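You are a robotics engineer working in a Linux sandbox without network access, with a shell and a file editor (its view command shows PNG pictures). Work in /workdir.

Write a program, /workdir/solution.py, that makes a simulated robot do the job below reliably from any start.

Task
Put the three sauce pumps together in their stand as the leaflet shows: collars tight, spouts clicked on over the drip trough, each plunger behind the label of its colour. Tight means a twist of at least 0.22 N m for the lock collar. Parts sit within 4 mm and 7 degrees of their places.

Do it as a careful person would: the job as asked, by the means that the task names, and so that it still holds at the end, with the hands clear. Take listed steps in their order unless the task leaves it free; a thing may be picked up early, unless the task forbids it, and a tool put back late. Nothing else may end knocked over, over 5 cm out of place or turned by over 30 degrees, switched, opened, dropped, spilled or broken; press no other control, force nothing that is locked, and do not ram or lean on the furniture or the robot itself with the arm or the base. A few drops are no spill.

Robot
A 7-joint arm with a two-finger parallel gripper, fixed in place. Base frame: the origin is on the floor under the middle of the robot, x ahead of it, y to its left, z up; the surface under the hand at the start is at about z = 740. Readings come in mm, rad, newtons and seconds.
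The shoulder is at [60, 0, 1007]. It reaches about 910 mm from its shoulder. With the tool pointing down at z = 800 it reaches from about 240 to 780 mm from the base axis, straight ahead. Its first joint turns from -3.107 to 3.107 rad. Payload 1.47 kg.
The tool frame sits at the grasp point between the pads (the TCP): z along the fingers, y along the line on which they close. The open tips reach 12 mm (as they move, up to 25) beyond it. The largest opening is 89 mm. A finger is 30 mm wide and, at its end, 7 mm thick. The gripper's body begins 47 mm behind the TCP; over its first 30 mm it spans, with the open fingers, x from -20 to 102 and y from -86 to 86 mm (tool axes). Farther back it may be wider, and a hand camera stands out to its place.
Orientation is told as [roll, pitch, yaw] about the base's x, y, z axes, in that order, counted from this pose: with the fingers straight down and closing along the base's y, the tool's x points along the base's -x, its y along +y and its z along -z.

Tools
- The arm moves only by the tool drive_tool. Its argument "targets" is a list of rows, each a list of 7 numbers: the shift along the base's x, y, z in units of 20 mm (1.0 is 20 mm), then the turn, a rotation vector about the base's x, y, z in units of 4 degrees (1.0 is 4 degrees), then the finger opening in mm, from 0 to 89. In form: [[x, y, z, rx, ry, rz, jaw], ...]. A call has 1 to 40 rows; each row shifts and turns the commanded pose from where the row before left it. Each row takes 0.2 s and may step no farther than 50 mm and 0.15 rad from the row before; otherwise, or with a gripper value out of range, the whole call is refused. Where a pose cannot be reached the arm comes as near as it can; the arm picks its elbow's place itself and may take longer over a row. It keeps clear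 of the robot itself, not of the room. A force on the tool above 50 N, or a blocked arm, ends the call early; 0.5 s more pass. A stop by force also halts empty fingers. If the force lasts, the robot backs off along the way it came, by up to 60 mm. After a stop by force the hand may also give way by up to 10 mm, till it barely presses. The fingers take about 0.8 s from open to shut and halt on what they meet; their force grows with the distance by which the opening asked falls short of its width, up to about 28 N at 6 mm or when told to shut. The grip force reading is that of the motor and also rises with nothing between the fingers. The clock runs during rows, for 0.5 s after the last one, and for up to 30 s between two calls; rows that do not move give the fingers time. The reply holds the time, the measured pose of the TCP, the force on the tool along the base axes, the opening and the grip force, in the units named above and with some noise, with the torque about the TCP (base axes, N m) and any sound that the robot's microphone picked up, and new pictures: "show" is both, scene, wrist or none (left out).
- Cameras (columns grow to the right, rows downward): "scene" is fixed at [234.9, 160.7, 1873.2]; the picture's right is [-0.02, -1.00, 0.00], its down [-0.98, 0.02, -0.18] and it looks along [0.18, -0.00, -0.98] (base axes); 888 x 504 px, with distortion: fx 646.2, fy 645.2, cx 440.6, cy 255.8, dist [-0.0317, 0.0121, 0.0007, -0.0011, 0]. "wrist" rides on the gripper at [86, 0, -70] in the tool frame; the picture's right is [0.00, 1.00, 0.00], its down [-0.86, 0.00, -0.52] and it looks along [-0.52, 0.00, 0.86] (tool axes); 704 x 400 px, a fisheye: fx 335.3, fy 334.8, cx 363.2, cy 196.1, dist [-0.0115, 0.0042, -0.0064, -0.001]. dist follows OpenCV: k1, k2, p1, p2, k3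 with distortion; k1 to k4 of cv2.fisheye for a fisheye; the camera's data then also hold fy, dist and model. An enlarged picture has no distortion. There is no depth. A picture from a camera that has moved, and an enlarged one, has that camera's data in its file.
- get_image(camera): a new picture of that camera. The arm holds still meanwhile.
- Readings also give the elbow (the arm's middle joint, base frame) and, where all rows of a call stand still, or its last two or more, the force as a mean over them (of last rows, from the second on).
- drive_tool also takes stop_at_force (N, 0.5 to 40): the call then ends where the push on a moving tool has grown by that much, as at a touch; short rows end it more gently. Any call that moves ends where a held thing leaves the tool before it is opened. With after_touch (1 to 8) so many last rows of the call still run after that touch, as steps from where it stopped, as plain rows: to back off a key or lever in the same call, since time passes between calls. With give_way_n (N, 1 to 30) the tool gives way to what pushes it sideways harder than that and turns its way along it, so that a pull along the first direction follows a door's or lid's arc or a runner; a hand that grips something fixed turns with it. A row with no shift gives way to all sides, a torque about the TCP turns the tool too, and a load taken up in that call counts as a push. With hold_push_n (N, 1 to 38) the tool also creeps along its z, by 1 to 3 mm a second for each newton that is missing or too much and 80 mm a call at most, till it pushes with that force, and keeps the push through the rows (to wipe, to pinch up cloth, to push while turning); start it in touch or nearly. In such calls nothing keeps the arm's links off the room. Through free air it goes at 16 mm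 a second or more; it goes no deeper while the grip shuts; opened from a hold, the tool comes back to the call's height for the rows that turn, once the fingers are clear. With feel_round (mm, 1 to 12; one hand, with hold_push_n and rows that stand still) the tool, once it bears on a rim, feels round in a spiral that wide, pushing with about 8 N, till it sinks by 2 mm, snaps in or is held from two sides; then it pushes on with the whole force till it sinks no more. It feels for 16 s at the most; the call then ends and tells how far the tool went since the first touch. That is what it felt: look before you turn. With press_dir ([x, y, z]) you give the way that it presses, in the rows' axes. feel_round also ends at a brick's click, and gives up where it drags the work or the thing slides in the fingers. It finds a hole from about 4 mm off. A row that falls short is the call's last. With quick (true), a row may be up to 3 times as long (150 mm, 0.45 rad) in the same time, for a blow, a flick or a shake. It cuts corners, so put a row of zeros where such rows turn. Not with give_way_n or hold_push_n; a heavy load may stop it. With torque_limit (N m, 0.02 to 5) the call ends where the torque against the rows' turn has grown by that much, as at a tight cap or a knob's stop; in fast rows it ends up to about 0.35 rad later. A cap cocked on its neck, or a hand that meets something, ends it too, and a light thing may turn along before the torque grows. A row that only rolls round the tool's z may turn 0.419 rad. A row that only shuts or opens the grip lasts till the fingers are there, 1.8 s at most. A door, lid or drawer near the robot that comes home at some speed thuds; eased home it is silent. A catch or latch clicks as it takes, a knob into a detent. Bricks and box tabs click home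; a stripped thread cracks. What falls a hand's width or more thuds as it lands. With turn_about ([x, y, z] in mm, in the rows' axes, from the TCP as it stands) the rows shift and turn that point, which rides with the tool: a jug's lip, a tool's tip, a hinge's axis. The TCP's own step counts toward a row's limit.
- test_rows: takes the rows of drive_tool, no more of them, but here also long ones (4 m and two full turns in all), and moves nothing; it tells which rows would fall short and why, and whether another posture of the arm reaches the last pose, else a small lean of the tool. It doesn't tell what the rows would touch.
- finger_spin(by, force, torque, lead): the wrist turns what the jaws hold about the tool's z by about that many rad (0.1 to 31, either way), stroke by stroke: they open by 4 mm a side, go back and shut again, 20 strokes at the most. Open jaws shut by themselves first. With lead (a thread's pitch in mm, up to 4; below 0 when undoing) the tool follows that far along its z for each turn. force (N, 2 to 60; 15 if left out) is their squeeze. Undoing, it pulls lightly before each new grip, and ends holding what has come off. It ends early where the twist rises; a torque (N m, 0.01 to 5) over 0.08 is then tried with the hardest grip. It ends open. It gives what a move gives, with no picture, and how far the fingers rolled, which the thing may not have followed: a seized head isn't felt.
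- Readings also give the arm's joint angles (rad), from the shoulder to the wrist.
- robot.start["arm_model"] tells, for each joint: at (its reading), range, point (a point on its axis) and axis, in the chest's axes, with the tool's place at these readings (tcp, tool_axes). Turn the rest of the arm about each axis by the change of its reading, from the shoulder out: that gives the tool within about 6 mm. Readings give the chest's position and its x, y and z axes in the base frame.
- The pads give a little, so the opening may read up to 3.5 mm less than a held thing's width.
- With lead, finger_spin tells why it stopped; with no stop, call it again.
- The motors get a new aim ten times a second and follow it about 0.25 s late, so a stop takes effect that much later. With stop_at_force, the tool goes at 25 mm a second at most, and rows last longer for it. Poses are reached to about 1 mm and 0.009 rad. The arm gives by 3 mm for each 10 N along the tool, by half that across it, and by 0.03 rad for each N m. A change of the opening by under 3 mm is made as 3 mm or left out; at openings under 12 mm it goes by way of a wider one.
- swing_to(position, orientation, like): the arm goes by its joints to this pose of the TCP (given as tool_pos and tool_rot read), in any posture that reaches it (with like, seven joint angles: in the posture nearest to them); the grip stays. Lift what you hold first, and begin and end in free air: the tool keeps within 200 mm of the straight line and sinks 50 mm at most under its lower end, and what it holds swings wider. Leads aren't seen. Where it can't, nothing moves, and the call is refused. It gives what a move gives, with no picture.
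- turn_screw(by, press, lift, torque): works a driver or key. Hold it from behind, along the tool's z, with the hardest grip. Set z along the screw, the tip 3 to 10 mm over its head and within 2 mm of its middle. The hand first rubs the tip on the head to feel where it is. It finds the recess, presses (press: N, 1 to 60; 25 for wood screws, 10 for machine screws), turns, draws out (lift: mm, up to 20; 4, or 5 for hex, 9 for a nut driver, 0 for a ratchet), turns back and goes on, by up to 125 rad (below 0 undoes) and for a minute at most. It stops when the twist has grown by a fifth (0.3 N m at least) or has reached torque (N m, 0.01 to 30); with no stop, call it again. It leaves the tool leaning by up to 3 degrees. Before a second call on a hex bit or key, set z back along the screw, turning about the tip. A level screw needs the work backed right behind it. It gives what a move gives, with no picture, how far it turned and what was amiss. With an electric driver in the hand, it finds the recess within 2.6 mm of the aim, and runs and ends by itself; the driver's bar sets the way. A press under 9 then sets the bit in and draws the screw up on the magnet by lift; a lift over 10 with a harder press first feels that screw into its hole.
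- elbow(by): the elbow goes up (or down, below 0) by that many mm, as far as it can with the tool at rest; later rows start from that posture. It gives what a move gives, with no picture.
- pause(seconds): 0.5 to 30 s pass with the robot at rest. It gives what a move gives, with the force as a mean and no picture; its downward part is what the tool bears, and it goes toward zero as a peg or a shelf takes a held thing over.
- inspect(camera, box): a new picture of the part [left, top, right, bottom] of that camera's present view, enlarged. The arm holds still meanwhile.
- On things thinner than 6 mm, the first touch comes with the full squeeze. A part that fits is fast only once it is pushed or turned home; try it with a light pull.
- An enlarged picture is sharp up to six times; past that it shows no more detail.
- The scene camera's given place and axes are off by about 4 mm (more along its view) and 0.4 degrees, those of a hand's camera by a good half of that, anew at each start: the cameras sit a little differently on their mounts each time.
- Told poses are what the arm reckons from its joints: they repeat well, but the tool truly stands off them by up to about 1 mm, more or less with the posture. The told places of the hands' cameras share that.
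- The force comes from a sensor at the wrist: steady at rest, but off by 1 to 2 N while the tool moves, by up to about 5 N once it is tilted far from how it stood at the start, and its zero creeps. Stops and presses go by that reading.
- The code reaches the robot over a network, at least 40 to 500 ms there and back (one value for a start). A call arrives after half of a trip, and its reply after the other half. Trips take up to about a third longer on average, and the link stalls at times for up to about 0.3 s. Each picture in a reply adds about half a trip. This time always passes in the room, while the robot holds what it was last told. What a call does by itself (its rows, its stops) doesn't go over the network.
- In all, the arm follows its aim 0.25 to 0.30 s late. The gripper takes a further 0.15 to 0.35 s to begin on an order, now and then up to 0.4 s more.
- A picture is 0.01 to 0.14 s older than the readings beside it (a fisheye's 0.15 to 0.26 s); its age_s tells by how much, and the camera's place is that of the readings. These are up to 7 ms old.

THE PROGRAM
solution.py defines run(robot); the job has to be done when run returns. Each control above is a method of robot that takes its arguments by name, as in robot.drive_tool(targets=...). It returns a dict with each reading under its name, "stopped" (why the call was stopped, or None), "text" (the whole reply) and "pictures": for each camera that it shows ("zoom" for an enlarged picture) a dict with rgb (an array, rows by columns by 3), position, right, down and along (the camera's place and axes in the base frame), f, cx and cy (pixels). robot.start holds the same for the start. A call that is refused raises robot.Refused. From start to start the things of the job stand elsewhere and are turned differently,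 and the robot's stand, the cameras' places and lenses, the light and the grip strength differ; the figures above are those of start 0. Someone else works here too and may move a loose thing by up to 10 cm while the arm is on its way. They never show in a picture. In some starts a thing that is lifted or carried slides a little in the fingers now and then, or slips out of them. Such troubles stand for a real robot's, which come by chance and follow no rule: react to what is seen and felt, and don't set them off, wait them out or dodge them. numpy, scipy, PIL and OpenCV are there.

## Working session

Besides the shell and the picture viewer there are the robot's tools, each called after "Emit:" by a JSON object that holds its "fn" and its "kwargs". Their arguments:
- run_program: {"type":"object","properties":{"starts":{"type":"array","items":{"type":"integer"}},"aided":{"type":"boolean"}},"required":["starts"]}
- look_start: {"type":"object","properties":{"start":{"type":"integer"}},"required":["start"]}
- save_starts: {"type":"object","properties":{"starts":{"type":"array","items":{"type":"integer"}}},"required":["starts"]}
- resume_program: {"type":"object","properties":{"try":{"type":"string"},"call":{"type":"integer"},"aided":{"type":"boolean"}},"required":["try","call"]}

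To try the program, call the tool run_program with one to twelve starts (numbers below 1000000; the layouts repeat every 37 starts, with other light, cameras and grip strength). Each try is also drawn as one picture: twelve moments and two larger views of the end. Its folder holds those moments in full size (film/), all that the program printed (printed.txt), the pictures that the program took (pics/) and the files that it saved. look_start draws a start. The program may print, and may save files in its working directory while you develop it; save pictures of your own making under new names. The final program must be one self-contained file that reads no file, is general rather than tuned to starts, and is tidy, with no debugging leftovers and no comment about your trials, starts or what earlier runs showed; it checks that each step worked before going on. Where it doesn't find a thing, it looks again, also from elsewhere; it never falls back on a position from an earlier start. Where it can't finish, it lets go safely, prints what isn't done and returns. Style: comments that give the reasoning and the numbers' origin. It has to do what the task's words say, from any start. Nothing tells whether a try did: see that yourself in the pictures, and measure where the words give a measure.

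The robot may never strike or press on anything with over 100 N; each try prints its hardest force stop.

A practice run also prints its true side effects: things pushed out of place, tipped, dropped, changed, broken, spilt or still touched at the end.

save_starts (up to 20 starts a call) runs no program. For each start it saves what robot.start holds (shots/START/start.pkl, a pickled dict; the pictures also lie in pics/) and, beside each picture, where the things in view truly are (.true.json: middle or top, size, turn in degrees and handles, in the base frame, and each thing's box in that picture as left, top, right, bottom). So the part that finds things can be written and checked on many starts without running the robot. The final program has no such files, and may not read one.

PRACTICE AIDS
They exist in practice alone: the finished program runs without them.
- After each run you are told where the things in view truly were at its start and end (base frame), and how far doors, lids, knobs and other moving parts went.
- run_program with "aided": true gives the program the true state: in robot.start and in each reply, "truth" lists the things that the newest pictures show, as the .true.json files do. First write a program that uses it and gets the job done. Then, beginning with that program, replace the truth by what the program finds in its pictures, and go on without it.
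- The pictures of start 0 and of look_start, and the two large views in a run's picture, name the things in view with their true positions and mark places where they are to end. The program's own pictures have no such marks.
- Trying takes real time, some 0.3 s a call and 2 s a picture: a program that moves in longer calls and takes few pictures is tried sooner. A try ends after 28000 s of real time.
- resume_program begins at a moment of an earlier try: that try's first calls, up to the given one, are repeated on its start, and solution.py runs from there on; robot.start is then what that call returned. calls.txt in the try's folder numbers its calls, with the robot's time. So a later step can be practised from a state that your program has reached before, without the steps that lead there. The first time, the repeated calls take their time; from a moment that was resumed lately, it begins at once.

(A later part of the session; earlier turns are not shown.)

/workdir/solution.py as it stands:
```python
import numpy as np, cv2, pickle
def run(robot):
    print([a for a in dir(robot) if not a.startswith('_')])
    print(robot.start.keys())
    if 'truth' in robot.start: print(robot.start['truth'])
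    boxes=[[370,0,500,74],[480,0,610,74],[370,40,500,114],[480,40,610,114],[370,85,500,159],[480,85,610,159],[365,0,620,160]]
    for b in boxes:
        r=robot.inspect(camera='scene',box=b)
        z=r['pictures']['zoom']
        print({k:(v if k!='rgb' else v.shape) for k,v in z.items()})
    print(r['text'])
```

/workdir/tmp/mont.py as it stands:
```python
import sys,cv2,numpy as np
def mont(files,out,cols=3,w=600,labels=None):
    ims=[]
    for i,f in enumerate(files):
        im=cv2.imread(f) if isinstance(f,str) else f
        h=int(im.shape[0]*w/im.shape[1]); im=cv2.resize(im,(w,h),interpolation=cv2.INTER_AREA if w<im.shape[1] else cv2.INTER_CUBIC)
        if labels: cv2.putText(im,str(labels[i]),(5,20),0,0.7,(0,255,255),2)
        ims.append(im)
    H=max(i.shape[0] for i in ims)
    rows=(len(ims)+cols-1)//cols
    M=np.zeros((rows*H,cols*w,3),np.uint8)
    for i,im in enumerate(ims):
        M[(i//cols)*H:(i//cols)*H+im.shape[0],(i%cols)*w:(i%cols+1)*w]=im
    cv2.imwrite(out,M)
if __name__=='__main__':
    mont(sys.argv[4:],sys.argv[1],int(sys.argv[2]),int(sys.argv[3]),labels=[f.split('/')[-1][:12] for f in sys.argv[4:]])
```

View /workdir/tmp/m1.png

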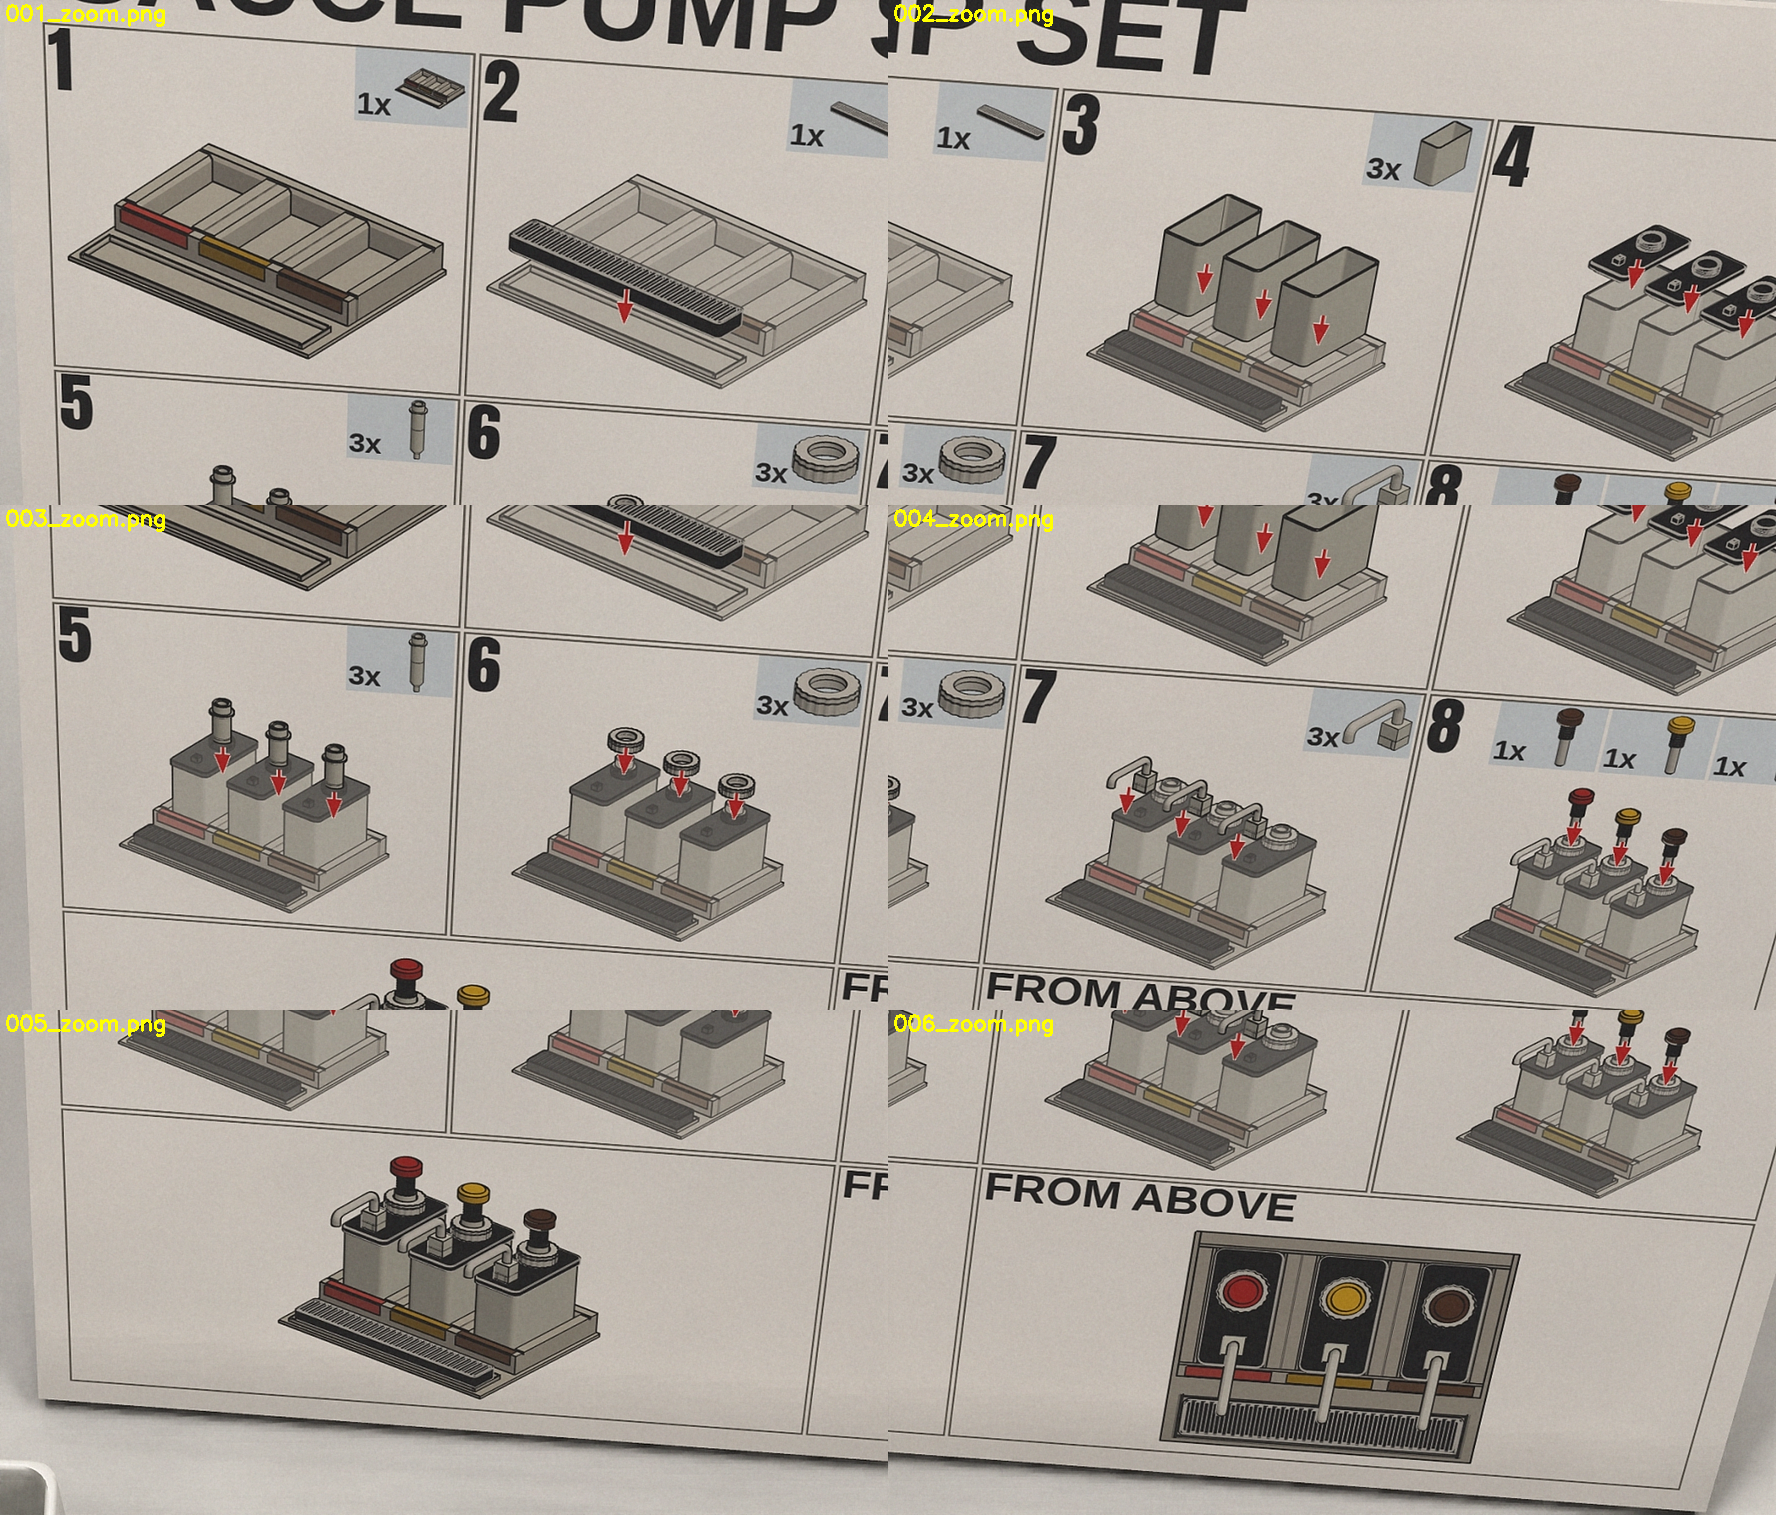

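```bash
cd /workdir; mkdir -p dev; cat > dev/base0.py <<'E'
import numpy as np, cv2, pickle, time
from scipy.spatial.transform import Rotation as Rot
R0=np.diag([-1.,1.,-1.])
def rot_of(rpy): return Rot.from_euler('xyz',rpy).as_matrix()@R0
def rpy_of(R): return Rot.from_matrix(R@R0.T).as_euler('xyz')
def Rz(a): return Rot.from_euler('z',a).as_matrix()
def ori(yaw,pitch=0,roll=0): return rot_of(np.radians([roll,pitch,yaw]))
class Arm:
    def __init__(s,robot):
        s.robot=robot; s.take(robot.start); s.jaw=89; s.n=0; s.pics=[]
    def take(s,r):
        s.r=r; s.p=np.array(r['tool_pos'],float); s.R=rot_of(r['tool_rot']); return r
    def go(s,p=None,R=None,jaw=None,step=40,astep=0.13,hold=0,**kw):
        p=s.p if p is None else np.array(p,float); R=s.R if R is None else R
        if jaw is not None: s.jaw=jaw
        d=p-s.p; w=Rot.from_matrix(R@s.R.T).as_rotvec()
        n=int(max(1,np.ceil(np.linalg.norm(d)/step),np.ceil(np.linalg.norm(w)/astep)))
        rows=[list(d/n/20)+list(np.degrees(w/n)/4)+[s.jaw]]*n+[[0]*6+[s.jaw]]*hold
        for i in range(0,len(rows),40):
            r=s.take(s.robot.drive_tool(targets=[[float(v) for v in x] for x in rows[i:i+40]],**kw))
            if r['stopped']: print('STOP',r['stopped']); break
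        return r
    def snap(s,cam='wrist'):
        r=s.take(s.robot.get_image(camera=cam)); return r['pictures'][cam]
    def zoom(s,box,cam='wrist'):
        r=s.take(s.robot.inspect(camera=cam,box=[int(b) for b in box])); return r['pictures']['zoom']
    def look(s,target,dist,yaw,elev):
        # camera looks at target from dist, heading yaw, elev degrees below horizontal
        R=ori(yaw,pitch=elev-58.9)
        al=R@np.array([-.516,0,.856]); c=np.array(target)-al*dist
        return s.go(c-R@np.array([86,0,-70]),R)
E
cat > dev/t.py <<'E'
def run(robot):
    a=Arm(robot)
    a.go([460,-150,1050])
    for tg,d,yaw,el in [((480,-150,760),330,0,89),((495,140,760),380,0,89),((475,437,760),400,0,89)]:
        r=a.look(tg,d,yaw,el); print(r['text'])
        a.snap()
        a.zoom([363-176,196-100,363+176,196+100])
        a.zoom([363-176,0,363+176,200])
        a.zoom([363-176,200,363+176,400])
E
cat dev/base0.py dev/t.py > solution.py
```

```text
(no output)
```

Emit:
{"fn": "run_program", "kwargs": {"starts": [0]}}

```text
start 0: the program crashed; ended at 3 s after 3 calls; force stops 0; side effects: none; picture: runs/005_start0/film.png
truly, at the start (base frame, mm): sauce stand middle [495.0, 140.0, 759.0], turned -86.0 degrees; sauce jar middle [618.0, 544.0, 803.0], turned 1.0 degrees; sauce jar middle [549.0, 440.0, 803.0], turned -89.0 degrees; sauce jar middle [551.0, 352.0, 803.0], turned -89.0 degrees; pump lid middle [399.0, 437.0, 761.0], turned -89.0 degrees; pump lid middle [397.0, 525.0, 761.0], turned -89.0 degrees; pump barrel middle [602.0, -83.0, 812.0], turned -90.0 degrees; red plunger middle [548.0, -83.0, 794.0], turned -90.0 degrees; pump barrel middle [602.0, -145.0, 812.0], turned -90.0 degrees; yellow plunger middle [548.0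, -145.0, 794.0], turned -90.0 degrees; pump lid middle [401.0, 349.0, 761.0], turned -89.0 degrees; pump barrel middle [641.0, -280.0, 804.0], turned -95.0 degrees; brown plunger middle [548.0, -207.0, 794.0], turned -90.0 degrees; drip trough middle [480.0, -282.0, 758.0], turned 0.0 degrees; lock collar middle [367.0, -83.0, 756.0], turned -90.0 degrees; pump spout middle [459.0, -83.0, 776.0], turned -90.0 degrees
truly, at the end (base frame, mm): sauce stand middle [495.0, 140.0, 759.0], turned -86.0 degrees; sauce jar middle [618.0, 544.0, 803.0], turned 1.0 degrees; sauce jar middle [549.0, 440.0, 803.0], turned -89.0 degrees; sauce jar middle [551.0, 352.0, 803.0], turned -89.0 degrees; pump lid middle [399.0, 437.0, 761.0], turned -89.0 degrees; pump lid middle [397.0, 525.0, 761.0], turned -89.0 degrees; pump barrel middle [602.0, -83.0, 812.0], turned -90.0 degrees; red plunger middle [548.0, -83.0, 794.0], turned -90.0 degrees; pump barrel middle [602.0, -145.0, 812.0], turned -90.0 degrees; yellow plunger middle [548.0, -145.0, 794.0], turned -90.0 degrees; pump lid middle [401.0, 349.0, 761.0], turned -89.0 degrees; pump barrel middle [641.0, -280.0, 804.0], turned -95.0 degrees; brown plunger middle [548.0, -207.0, 794.0], turned -90.0 degrees; drip trough middle [480.0, -282.0, 758.0], turned 0.0 degrees; lock collar middle [367.0, -83.0, 756.0], turned -90.0 degrees; pump spout middle [459.0, -83.0, 776.0], turned -90.0 degrees
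t: 3.0
tool_pos: [514.4, -150.6, 986.5]
tool_rot: [0.005, 0.521, 0.002]
force: [0.1, -0.4, -0.9]
wrist_torque: [0.06, 0.09, -0.04]
grip_width: 88.9
gripper_force: 0.1
joint angles: [-0.347, 0.473, 0.129, 1.342, -0.168, 1.84, 2.922]
elbow: [231.1, -55.0, 1244.0]
joints allow a turn about the tool's z of: [0.175, -6.283]
chest position: [-0.0, 0.2, 1007.1]
chest axes: [[1.0, 0.0, 0.0], [0.0, 1.0, 0.0], [0.0, 0.0, 1.0]]
Traceback (most recent call last):
  File "solution.py", line 37, in run
    a.snap()
    ~~~~~~^^
  File "solution.py", line 24, in snap
    r=s.take(s.robot.get_image(camera=cam)); return r['pictures'][cam]
  File "solution.py", line 12, in take
    s.r=r; s.p=np.array(r['tool_pos'],float); s.R=rot_of(r['tool_rot']); return r
                        ~^^^^^^^^^^^^
KeyError: 'tool_pos'
```

```bash
cd /workdir; python3 - <<'E'
s=open('dev/base0.py').read()
s=s.replace("r=s.take(s.robot.get_image(camera=cam))","r=s.robot.get_image(camera=cam)").replace("r=s.take(s.robot.inspect(camera=cam,box=[int(b) for b in box]))","r=s.robot.inspect(camera=cam,box=[int(b) for b in box])")
open('dev/base0.py','w').write(s)
E
cat > dev/t.py <<'E'
def run(robot):
    a=Arm(robot)
    a.go([460,-150,1080],ori(90))
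    a.go([460,-150,1080],ori(180))
    for tg,d,yaw,el in [((480,-170,760),360,180,89),((495,140,760),380,180,89),((475,437,760),400,180,89)]:
        r=a.look(tg,d,yaw,el); print(r['tool_pos'],r['joint angles'])
        a.snap()
        a.zoom([363-176,0,363+176,200])
        a.zoom([363-176,200,363+176,400])
        a.zoom([363-176,196-100,363+176,196+100])
E
cat dev/base0.py dev/t.py > solution.py
```

```text
(no output)
```

Emit:
{"fn": "run_program", "kwargs": {"starts": [0], "aided": true}}

```text
start 0: the program ran to its end; ended at 18 s after 17 calls; force stops 0; side effects: none; picture: runs/006_start0/film.png
truly, at the start (base frame, mm): sauce stand middle [495.0, 140.0, 759.0], turned -86.0 degrees; sauce jar middle [618.0, 544.0, 803.0], turned 1.0 degrees; sauce jar middle [549.0, 440.0, 803.0], turned -89.0 degrees; sauce jar middle [551.0, 352.0, 803.0], turned -89.0 degrees; pump lid middle [399.0, 437.0, 761.0], turned -89.0 degrees; pump lid middle [397.0, 525.0, 761.0], turned -89.0 degrees; pump barrel middle [602.0, -83.0, 812.0], turned -90.0 degrees; red plunger middle [548.0, -83.0, 794.0], turned -90.0 degrees; pump barrel middle [602.0, -145.0, 812.0], turned -90.0 degrees; yellow plunger middle [548.0, -145.0, 794.0], turned -90.0 degrees; pump lid middle [401.0, 349.0, 761.0], turned -89.0 degrees; pump barrel middle [641.0, -280.0, 804.0], turned -95.0 degrees; brown plunger middle [548.0, -207.0, 794.0], turned -90.0 degrees; drip trough middle [480.0, -282.0, 758.0], turned 0.0 degrees; lock collar middle [367.0, -83.0, 756.0], turned -90.0 degrees; pump spout middle [459.0, -83.0, 776.0], turned -90.0 degrees
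truly, at the end (base frame, mm): sauce stand middle [495.0, 140.0, 759.0], turned -86.0 degrees; sauce jar middle [618.0, 544.0, 803.0], turned 1.0 degrees; sauce jar middle [549.0, 440.0, 803.0], turned -89.0 degrees; sauce jar middle [551.0, 352.0, 803.0], turned -89.0 degrees; pump lid middle [399.0, 437.0, 761.0], turned -89.0 degrees; pump lid middle [397.0, 525.0, 761.0], turned -89.0 degrees; pump barrel middle [602.0, -83.0, 812.0], turned -90.0 degrees; red plunger middle [548.0, -83.0, 794.0], turned -90.0 degrees; pump barrel middle [602.0, -145.0, 812.0], turned -90.0 degrees; yellow plunger middle [548.0, -145.0, 794.0], turned -90.0 degrees; pump lid middle [401.0, 349.0, 761.0], turned -89.0 degrees; pump barrel middle [641.0, -280.0, 804.0], turned -95.0 degrees; brown plunger middle [548.0, -207.0, 794.0], turned -90.0 degrees; drip trough middle [480.0, -282.0, 758.0], turned 0.0 degrees; lock collar middle [367.0, -83.0, 756.0], turned -90.0 degrees; pump spout middle [459.0, -83.0, 776.0], turned -90.0 degrees
[447.1, -169.5, 1016.1] [-0.225, -0.522, -0.255, 2.557, 0.18, 0.628, -0.6]
[462.1, 140.2, 1035.2] [-0.168, -0.604, 0.52, 2.517, 0.187, 0.667, 0.232]
[443.0, 435.1, 1056.9] [-0.937, -0.382, 1.747, 1.813, -0.033, 0.904, 0.904]
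```

```bash
cd /workdir; ls runs/006_start0/pics | grep png | tr '\n' ' '; cat runs/006_start0/pics/00[2-4]*.json; python3 tmp/mont.py tmp/m1.png 3 640 $(ls runs/006_start0/pics/*.png | tail -12 | grep -v -E '004|008|012')
```

```text
000_scene.png 000_wrist.png 005_wrist.png 006_zoom.png 007_zoom.png 008_zoom.png 011_wrist.png 012_zoom.png 013_zoom.png 014_zoom.png 016_wrist.png 017_zoom.png 018_zoom.png 020_zoom.png cat: 'runs/006_start0/pics/00[2-4]*.json': No such file or directory
```

View /workdir/tmp/m1.png

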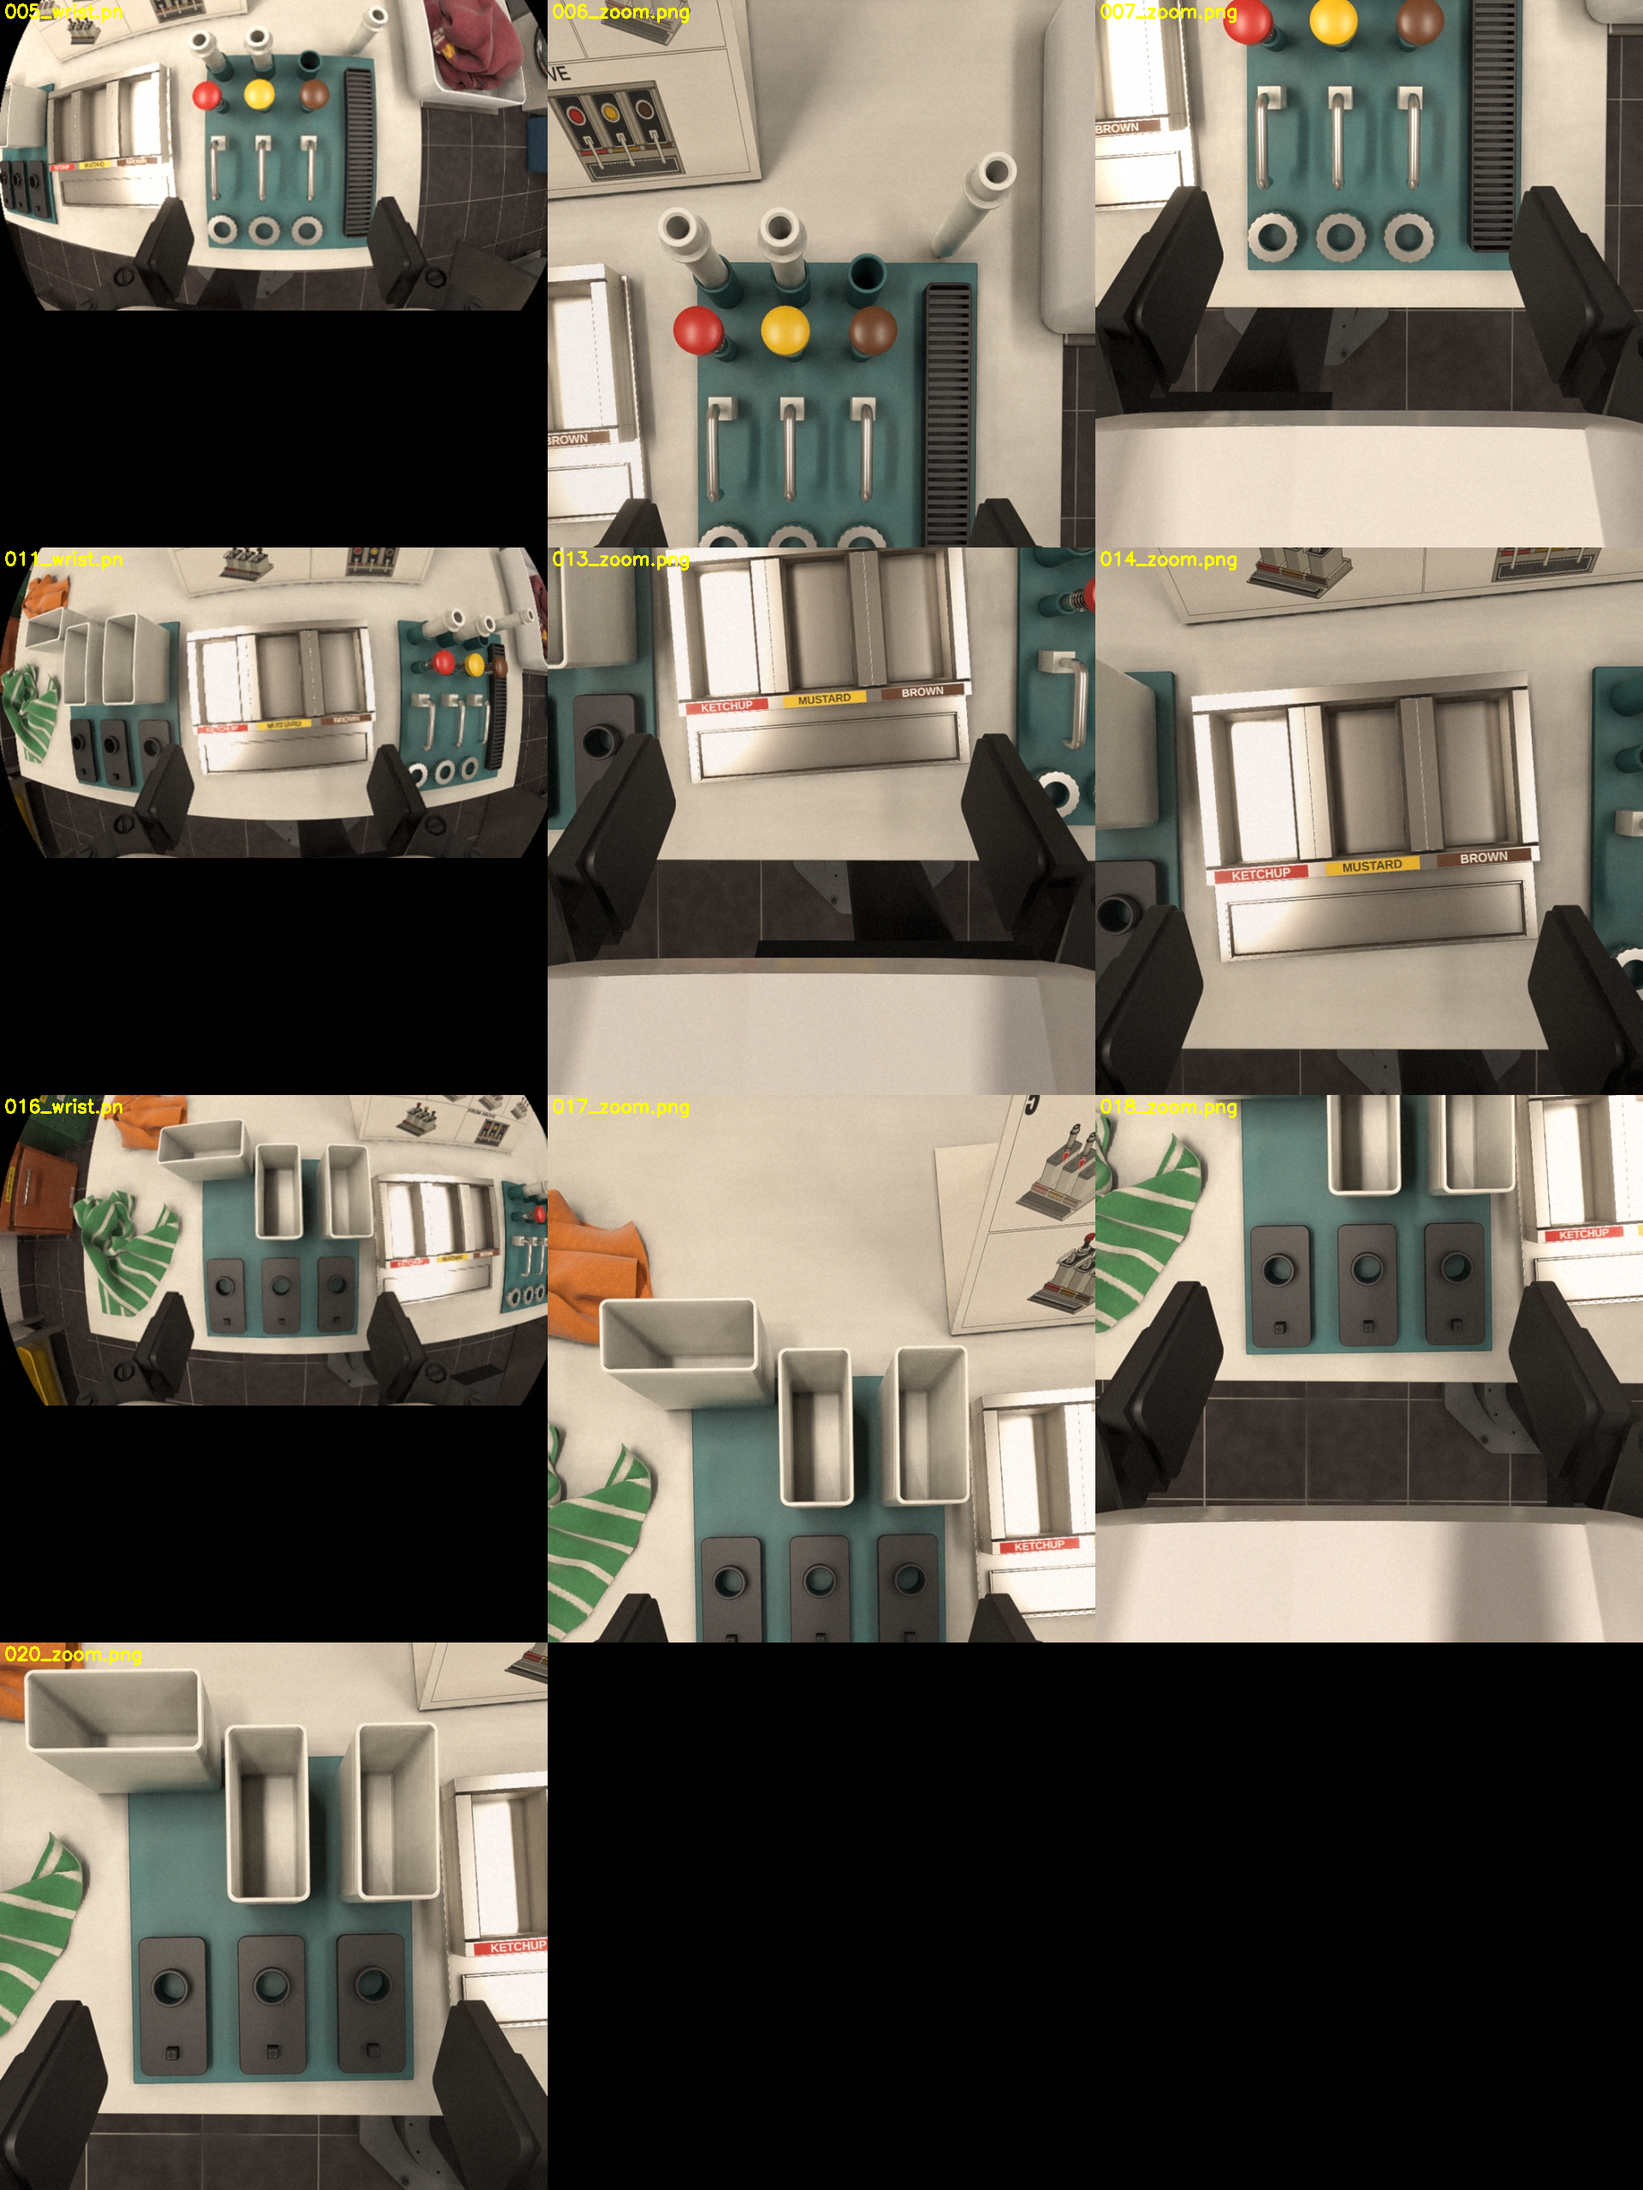

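```bash
cd /workdir; cat runs/006_start0/pics/00[5-8]*.json; python3 -c "
import cv2;print(cv2.imread('runs/006_start0/pics/006_zoom.png').shape)"; ls runs/006_start0/pics | tr '\n' ' '
cat > dev/t.py <<'E'
def run(robot):
    a=Arm(robot)
    def shot(tg,d,yaw,el,half=60):
        r=a.look(tg,d,yaw,el); print(r['tool_pos'],r['joint angles'])
        a.go(hold=2)
        a.zoom([363-half,196-half,363+half,196+half])
    a.go([460,-150,1080],ori(90))
    a.go([460,-150,1080],ori(180))
    shot((480,-145,780),250,180,89,70)  # spout top
    shot((367,-145,760),200,180,89,60)  # collar top
    shot((602,-145,877),200,180,89,60)  # barrel top
    shot((400,437,760),250,180,89,95)  # lid top
    shot((495,140,760),330,180,89,150)  # stand top
    a.go([460,100,1080],ori(90))
    shot((470,-83,780),260,90+180-180,60,70) 
E
cat > dev/t.py <<'E'
def run(robot):
    a=Arm(robot)
    def shot(tg,d,yaw,el,half=60):
        r=a.look(tg,d,yaw,el); print(r['tool_pos'],r['tool_rot'],r['joint angles'])
        a.go(hold=2)
        a.zoom([363-half,196-half,363+half,196+half])
    a.go([460,-150,1080],ori(90))
    a.go([460,-150,1080],ori(180))
    shot((460,-145,780),250,180,89,70)  # spout top
    shot((367,-145,760),230,180,89,60)  # collar top
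    shot((602,-145,877),200,180,89,60)  # barrel top
    a.go([460,100,1080],ori(180))
    shot((400,437,760),280,180,89,95)  # lid top
    shot((495,140,760),330,180,89,150)  # stand top
    a.go([460,100,1080],ori(-90))
    shot((460,-83,780),260,-90,20,70) # spout side
    shot((575,-83,810),260,-90,20,95) # barrel, plunger side
    shot((367,-83,756),240,-90,25,60) # collar side
    a.go([460,200,1080],ori(-90))
    a.go([460,100,1080],ori(180))
    a.go([460,100,1080],ori(90))
    shot((400,349,761),260,90,20,95) # lid side
    shot((495,140,761),330,90,30,130) # stand side
    a.go([460,100,1080],ori(90))
    a.go([460,-380,1080],ori(90))
    shot((641,-280,804),300,60,20,95) # barrel side
    shot((480,-282,758),330,90,25,130) # trough
E
cat dev/base0.py dev/t.py > solution.py
```

```text
{"position": [486.4, -168.5, 1120.1], "right": [0.0026, -1.0, 0.0017], "down": [-0.9998, -0.0025, 0.021], "along": [-0.021, -0.0018, -0.9998], "f": 335.3, "cx": 363.2, "cy": 196.1, "fy": 334.8, "dist": [-0.0115, 0.0042, -0.0064, -0.001], "model": "fisheye", "age_s": 0.197}{"position": [486.4, -168.5, 1120.0], "right": [0.0022, -1.0, 0.0017], "down": [-0.9998, -0.0022, 0.0211], "along": [-0.0211, -0.0018, -0.9998], "f": 520.2, "cx": 352.5, "cy": 544.9, "age_s": 0.182}{"position": [486.4, -168.5, 1120.1], "right": [0.0022, -1.0, 0.0017], "down": [-0.9998, -0.0022, 0.0212], "along": [-0.0211, -0.0018, -0.9998], "f": 513.1, "cx": 352.5, "cy": 144.6, "age_s": 0.17}{"position": [486.5, -168.5, 1120.1], "right": [0.0022, -1.0, 0.0017], "down": [-0.9998, -0.0021, 0.0212], "along": [-0.0212, -0.0018, -0.9998], "f": 584.0, "cx": 352.4, "cy": 352.2, "age_s": 0.189}(704, 704, 3)
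000_scene.json 000_scene.png 000_wrist.json 000_wrist.png 005_wrist.json 005_wrist.png 006_zoom.json 006_zoom.png 007_zoom.json 007_zoom.png 008_zoom.json 008_zoom.png 011_wrist.json 011_wrist.png 012_zoom.json 012_zoom.png 013_zoom.json 013_zoom.png 014_zoom.json 014_zoom.png 016_wrist.json 016_wrist.png 017_zoom.json 017_zoom.png 018_zoom.json 018_zoom.png 020_zoom.json 020_zoom.png 
```

Emit:
{"fn": "run_program", "kwargs": {"starts": [0], "aided": true}}

```text
start 0: the program ran to its end; ended at 73 s after 45 calls; force stops 0; side effects: none; picture: runs/007_start0/film.png
truly, at the start (base frame, mm): sauce stand middle [495.0, 140.0, 759.0], turned -86.0 degrees; sauce jar middle [618.0, 544.0, 803.0], turned 1.0 degrees; sauce jar middle [549.0, 440.0, 803.0], turned -89.0 degrees; sauce jar middle [551.0, 352.0, 803.0], turned -89.0 degrees; pump lid middle [399.0, 437.0, 761.0], turned -89.0 degrees; pump lid middle [397.0, 525.0, 761.0], turned -89.0 degrees; pump barrel middle [602.0, -83.0, 812.0], turned -90.0 degrees; red plunger middle [548.0, -83.0, 794.0], turned -90.0 degrees; pump barrel middle [602.0, -145.0, 812.0], turned -90.0 degrees; yellow plunger middle [548.0, -145.0, 794.0], turned -90.0 degrees; pump lid middle [401.0, 349.0, 761.0], turned -89.0 degrees; pump barrel middle [641.0, -280.0, 804.0], turned -95.0 degrees; brown plunger middle [548.0, -207.0, 794.0], turned -90.0 degrees; drip trough middle [480.0, -282.0, 758.0], turned 0.0 degrees; lock collar middle [367.0, -83.0, 756.0], turned -90.0 degrees; pump spout middle [459.0, -83.0, 776.0], turned -90.0 degrees
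truly, at the end (base frame, mm): sauce stand middle [495.0, 140.0, 759.0], turned -86.0 degrees; sauce jar middle [618.0, 544.0, 803.0], turned 1.0 degrees; sauce jar middle [549.0, 440.0, 803.0], turned -89.0 degrees; sauce jar middle [551.0, 352.0, 803.0], turned -89.0 degrees; pump lid middle [399.0, 437.0, 761.0], turned -89.0 degrees; pump lid middle [397.0, 525.0, 761.0], turned -89.0 degrees; pump barrel middle [602.0, -83.0, 812.0], turned -90.0 degrees; red plunger middle [548.0, -83.0, 794.0], turned -90.0 degrees; pump barrel middle [602.0, -145.0, 812.0], turned -90.0 degrees; yellow plunger middle [548.0, -145.0, 794.0], turned -90.0 degrees; pump lid middle [401.0, 349.0, 761.0], turned -89.0 degrees; pump barrel middle [641.0, -280.0, 804.0], turned -95.0 degrees; brown plunger middle [548.0, -207.0, 794.0], turned -90.0 degrees; drip trough middle [480.0, -282.0, 758.0], turned 0.0 degrees; lock collar middle [367.0, -83.0, 756.0], turned -90.0 degrees; pump spout middle [459.0, -83.0, 776.0], turned -90.0 degrees
[425.3, -145.0, 926.7] [0.005, 0.524, -3.142] [-0.148, -0.499, -0.298, 2.812, 0.22, 0.339, -0.637]
[331.6, -144.9, 886.4] [-0.003, 0.524, 3.138] [-0.344, -0.81, -0.374, 3.098, 0.122, 0.398, -0.766]
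[566.9, -145.2, 973.4] [0.004, 0.525, -3.133] [0.003, -0.096, -0.305, 2.321, 0.304, 0.424, -0.56]
[365.6, 436.5, 936.8] [-0.011, 0.522, 3.136] [0.325, 0.147, 0.81, 2.101, -0.796, 0.852, 1.634]
[461.3, 139.6, 985.6] [0.005, 0.529, -3.134] [0.23, -0.475, 0.155, 2.625, -0.255, 0.506, 0.576]
[461.1, 49.6, 868.3] [-0.002, -0.675, -1.564] [0.634, 0.138, -0.208, 2.248, -0.641, 1.159, -0.77]
[574.9, 49.9, 898.7] [0.0, -0.682, -1.576] [0.588, 0.412, -0.269, 1.801, -0.565, 1.246, -0.97]
[367.4, 24.4, 847.1] [0.0, -0.595, -1.571] [0.634, -0.148, -0.211, 2.616, -0.665, 1.056, -0.693]
[400.8, 215.1, 850.1] [0.001, -0.675, 1.574] [0.616, -0.075, -0.29, 2.595, 1.094, 0.705, 0.995]
[494.4, -36.3, 906.0] [0.002, -0.509, 1.574] [0.248, 0.093, -0.572, 2.161, 0.585, 1.157, 0.932]
[555.7, -427.3, 905.6] [-0.004, -0.679, 1.054] [-0.754, 1.061, -0.494, 0.747, 1.007, 1.775, 1.016]
[538.8, -436.7, 900.8] [-0.008, -0.662, 1.168] [-0.866, 1.22, -0.454, 0.429, 0.977, 1.908, 1.012]
```

```bash
cd /workdir; python3 tmp/mont.py tmp/m1.png 4 480 $(ls runs/007_start0/pics/*zoom.png)
```

```text
(no output)
```

View /workdir/tmp/m1.png

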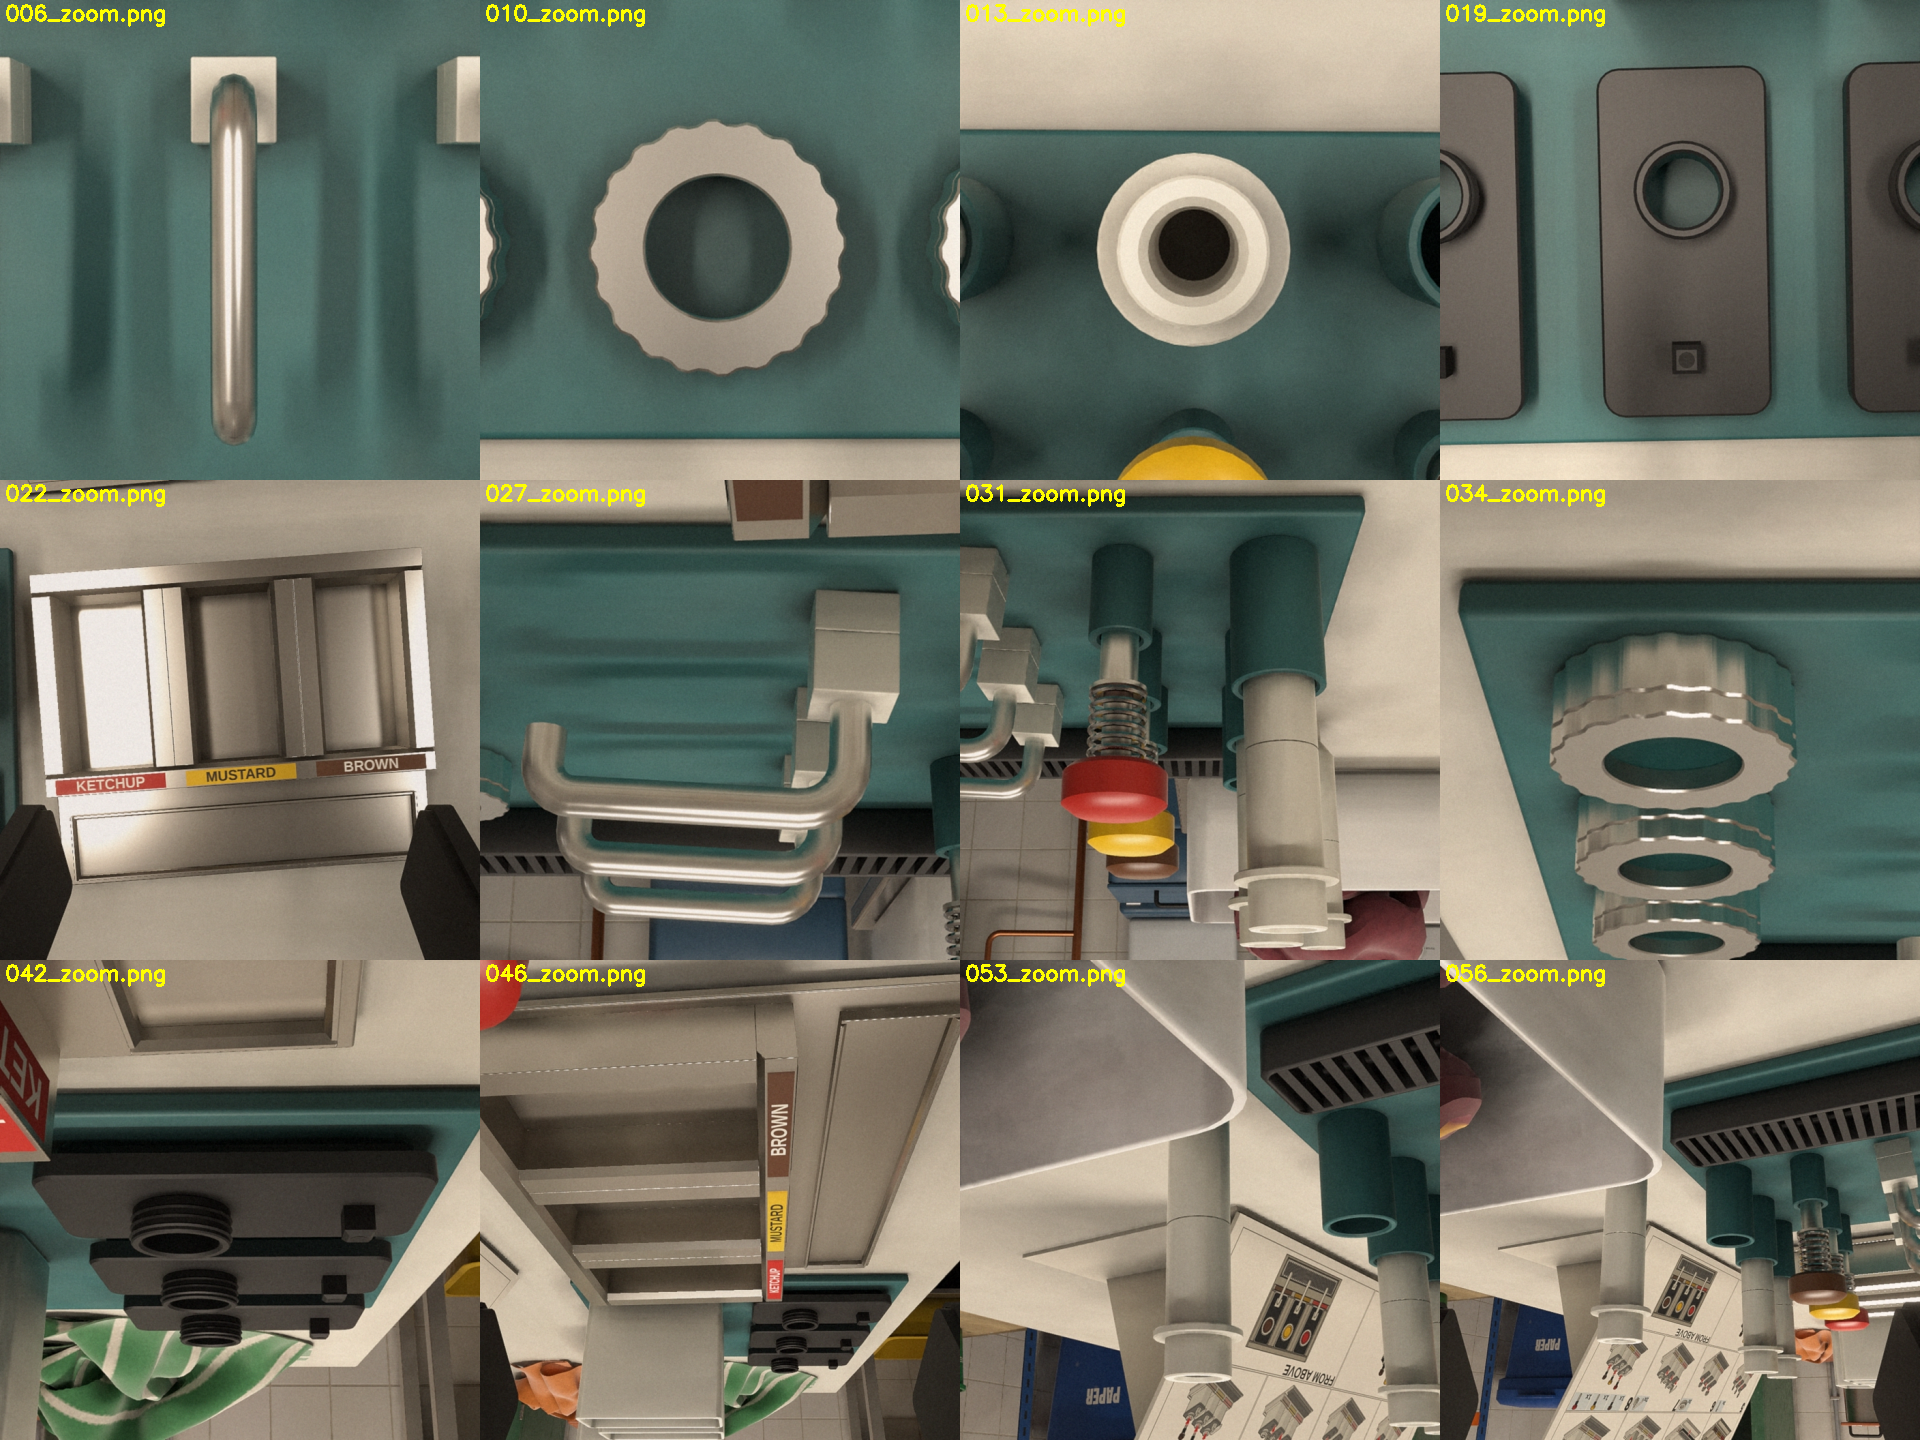

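```bash
cd /workdir; cat > tmp/vw.py <<'E'
import json,cv2,numpy as np
def load(f):
    d=json.load(open(f.replace('.png','.json'))); d['rgb']=cv2.imread(f)[:,:,::-1].copy()
    for k in('position','right','down','along'): d[k]=np.array(d[k],float)
    return d
def proj(c,P):
    P=np.asarray(P,float)-c['position']; x,y,z=P@c['right'],P@c['down'],P@c['along']
    m=c.get('model')
    if m=='fisheye':
        r=np.hypot(x,y)+1e-9; t=np.arctan2(r,z); k=c['dist']; td=t*(1+k[0]*t**2+k[1]*t**4+k[2]*t**6+k[3]*t**8)
        a,b=x/r*td,y/r*td
    else:
        a,b=x/z,y/z
        if m=='radial':
            k1,k2,p1,p2,k3=c['dist']; r2=a*a+b*b; g=1+k1*r2+k2*r2*r2+k3*r2**3
            a,b=a*g+2*p1*a*b+p2*(r2+2*a*a),b*g+p1*(r2+2*b*b)+2*p2*a*b
    return np.stack([c['f']*a+c['cx'],c.get('fy',c['f'])*b+c['cy']],-1)
def rect(c,o,u,v,ur,vr,s,tick=10,gamma=1,grid=True):
    us=np.arange(ur[0],ur[1],1/s); vs=np.arange(vr[1],vr[0],-1/s)
    P=np.array(o,float)+us[None,:,None]*np.array(u,float)+vs[:,None,None]*np.array(v,float)
    q=proj(c,P).astype(np.float32)
    im=cv2.remap(c['rgb'][:,:,::-1],q[...,0],q[...,1],cv2.INTER_CUBIC)
    im=(255*(im/255.)**gamma).astype(np.uint8)
    if grid:
        ov=im.copy()
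        for t in range(int(np.ceil(ur[0]/tick))*tick,int(ur[1])+1,tick):
            x=int(round((t-ur[0])*s)); cv2.line(ov,(x,0),(x,im.shape[0]),(0,255,255),1)
        for t in range(int(np.ceil(vr[0]/tick))*tick,int(vr[1])+1,tick):
            y=int(round((vr[1]-t)*s)); cv2.line(ov,(0,y),(im.shape[1],y),(0,255,255),1)
        im=cv2.addWeighted(im,.65,ov,.35,0)
        for t in range(int(np.ceil(ur[0]/tick))*tick,int(ur[1])+1,tick):
            cv2.putText(im,str(t),(int((t-ur[0])*s)+1,12),0,.38,(0,0,255),1)
        for t in range(int(np.ceil(vr[0]/tick))*tick,int(vr[1])+1,tick):
            cv2.putText(im,str(t),(0,int((vr[1]-t)*s)-2),0,.38,(0,0,255),1)
    return im
def hcat(ims):
    H=max(i.shape[0] for i in ims)
    return np.hstack([np.pad(i,((0,H-i.shape[0]),(0,4),(0,0))) for i in ims])
def vcat(ims):
    W=max(i.shape[1] for i in ims)
    return np.vstack([np.pad(i,((0,4),(0,W-i.shape[1]),(0,0))) for i in ims])
E
python3 - <<'E'
import sys; sys.path.insert(0,'tmp')
from vw import *
L=lambda n:load(f'runs/007_start0/pics/{n:03d}_zoom.png')
X,Y,Z=np.eye(3)
a=rect(L(27),(459,-83,748),X,Z,(-55,55),(-10,75),6)
b=rect(L(31),(548,-83,748),X,Z,(-25,80),(-10,140),5)
c=rect(L(34),(367,-83,748),X,Z,(-30,30),(-12,32),7)
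d=rect(L(42),(401,349,748),X,Z,(-70,70),(-15,45),6,gamma=.6)
e=rect(L(53),(641,-280,740),np.array([.866,-.5,0]),Z,(-25,25),(-10,140),5)
cv2.imwrite('tmp/m1.png',hcat([vcat([a,d]),b,vcat([c]),]))
E
```

```text
(no output)
```

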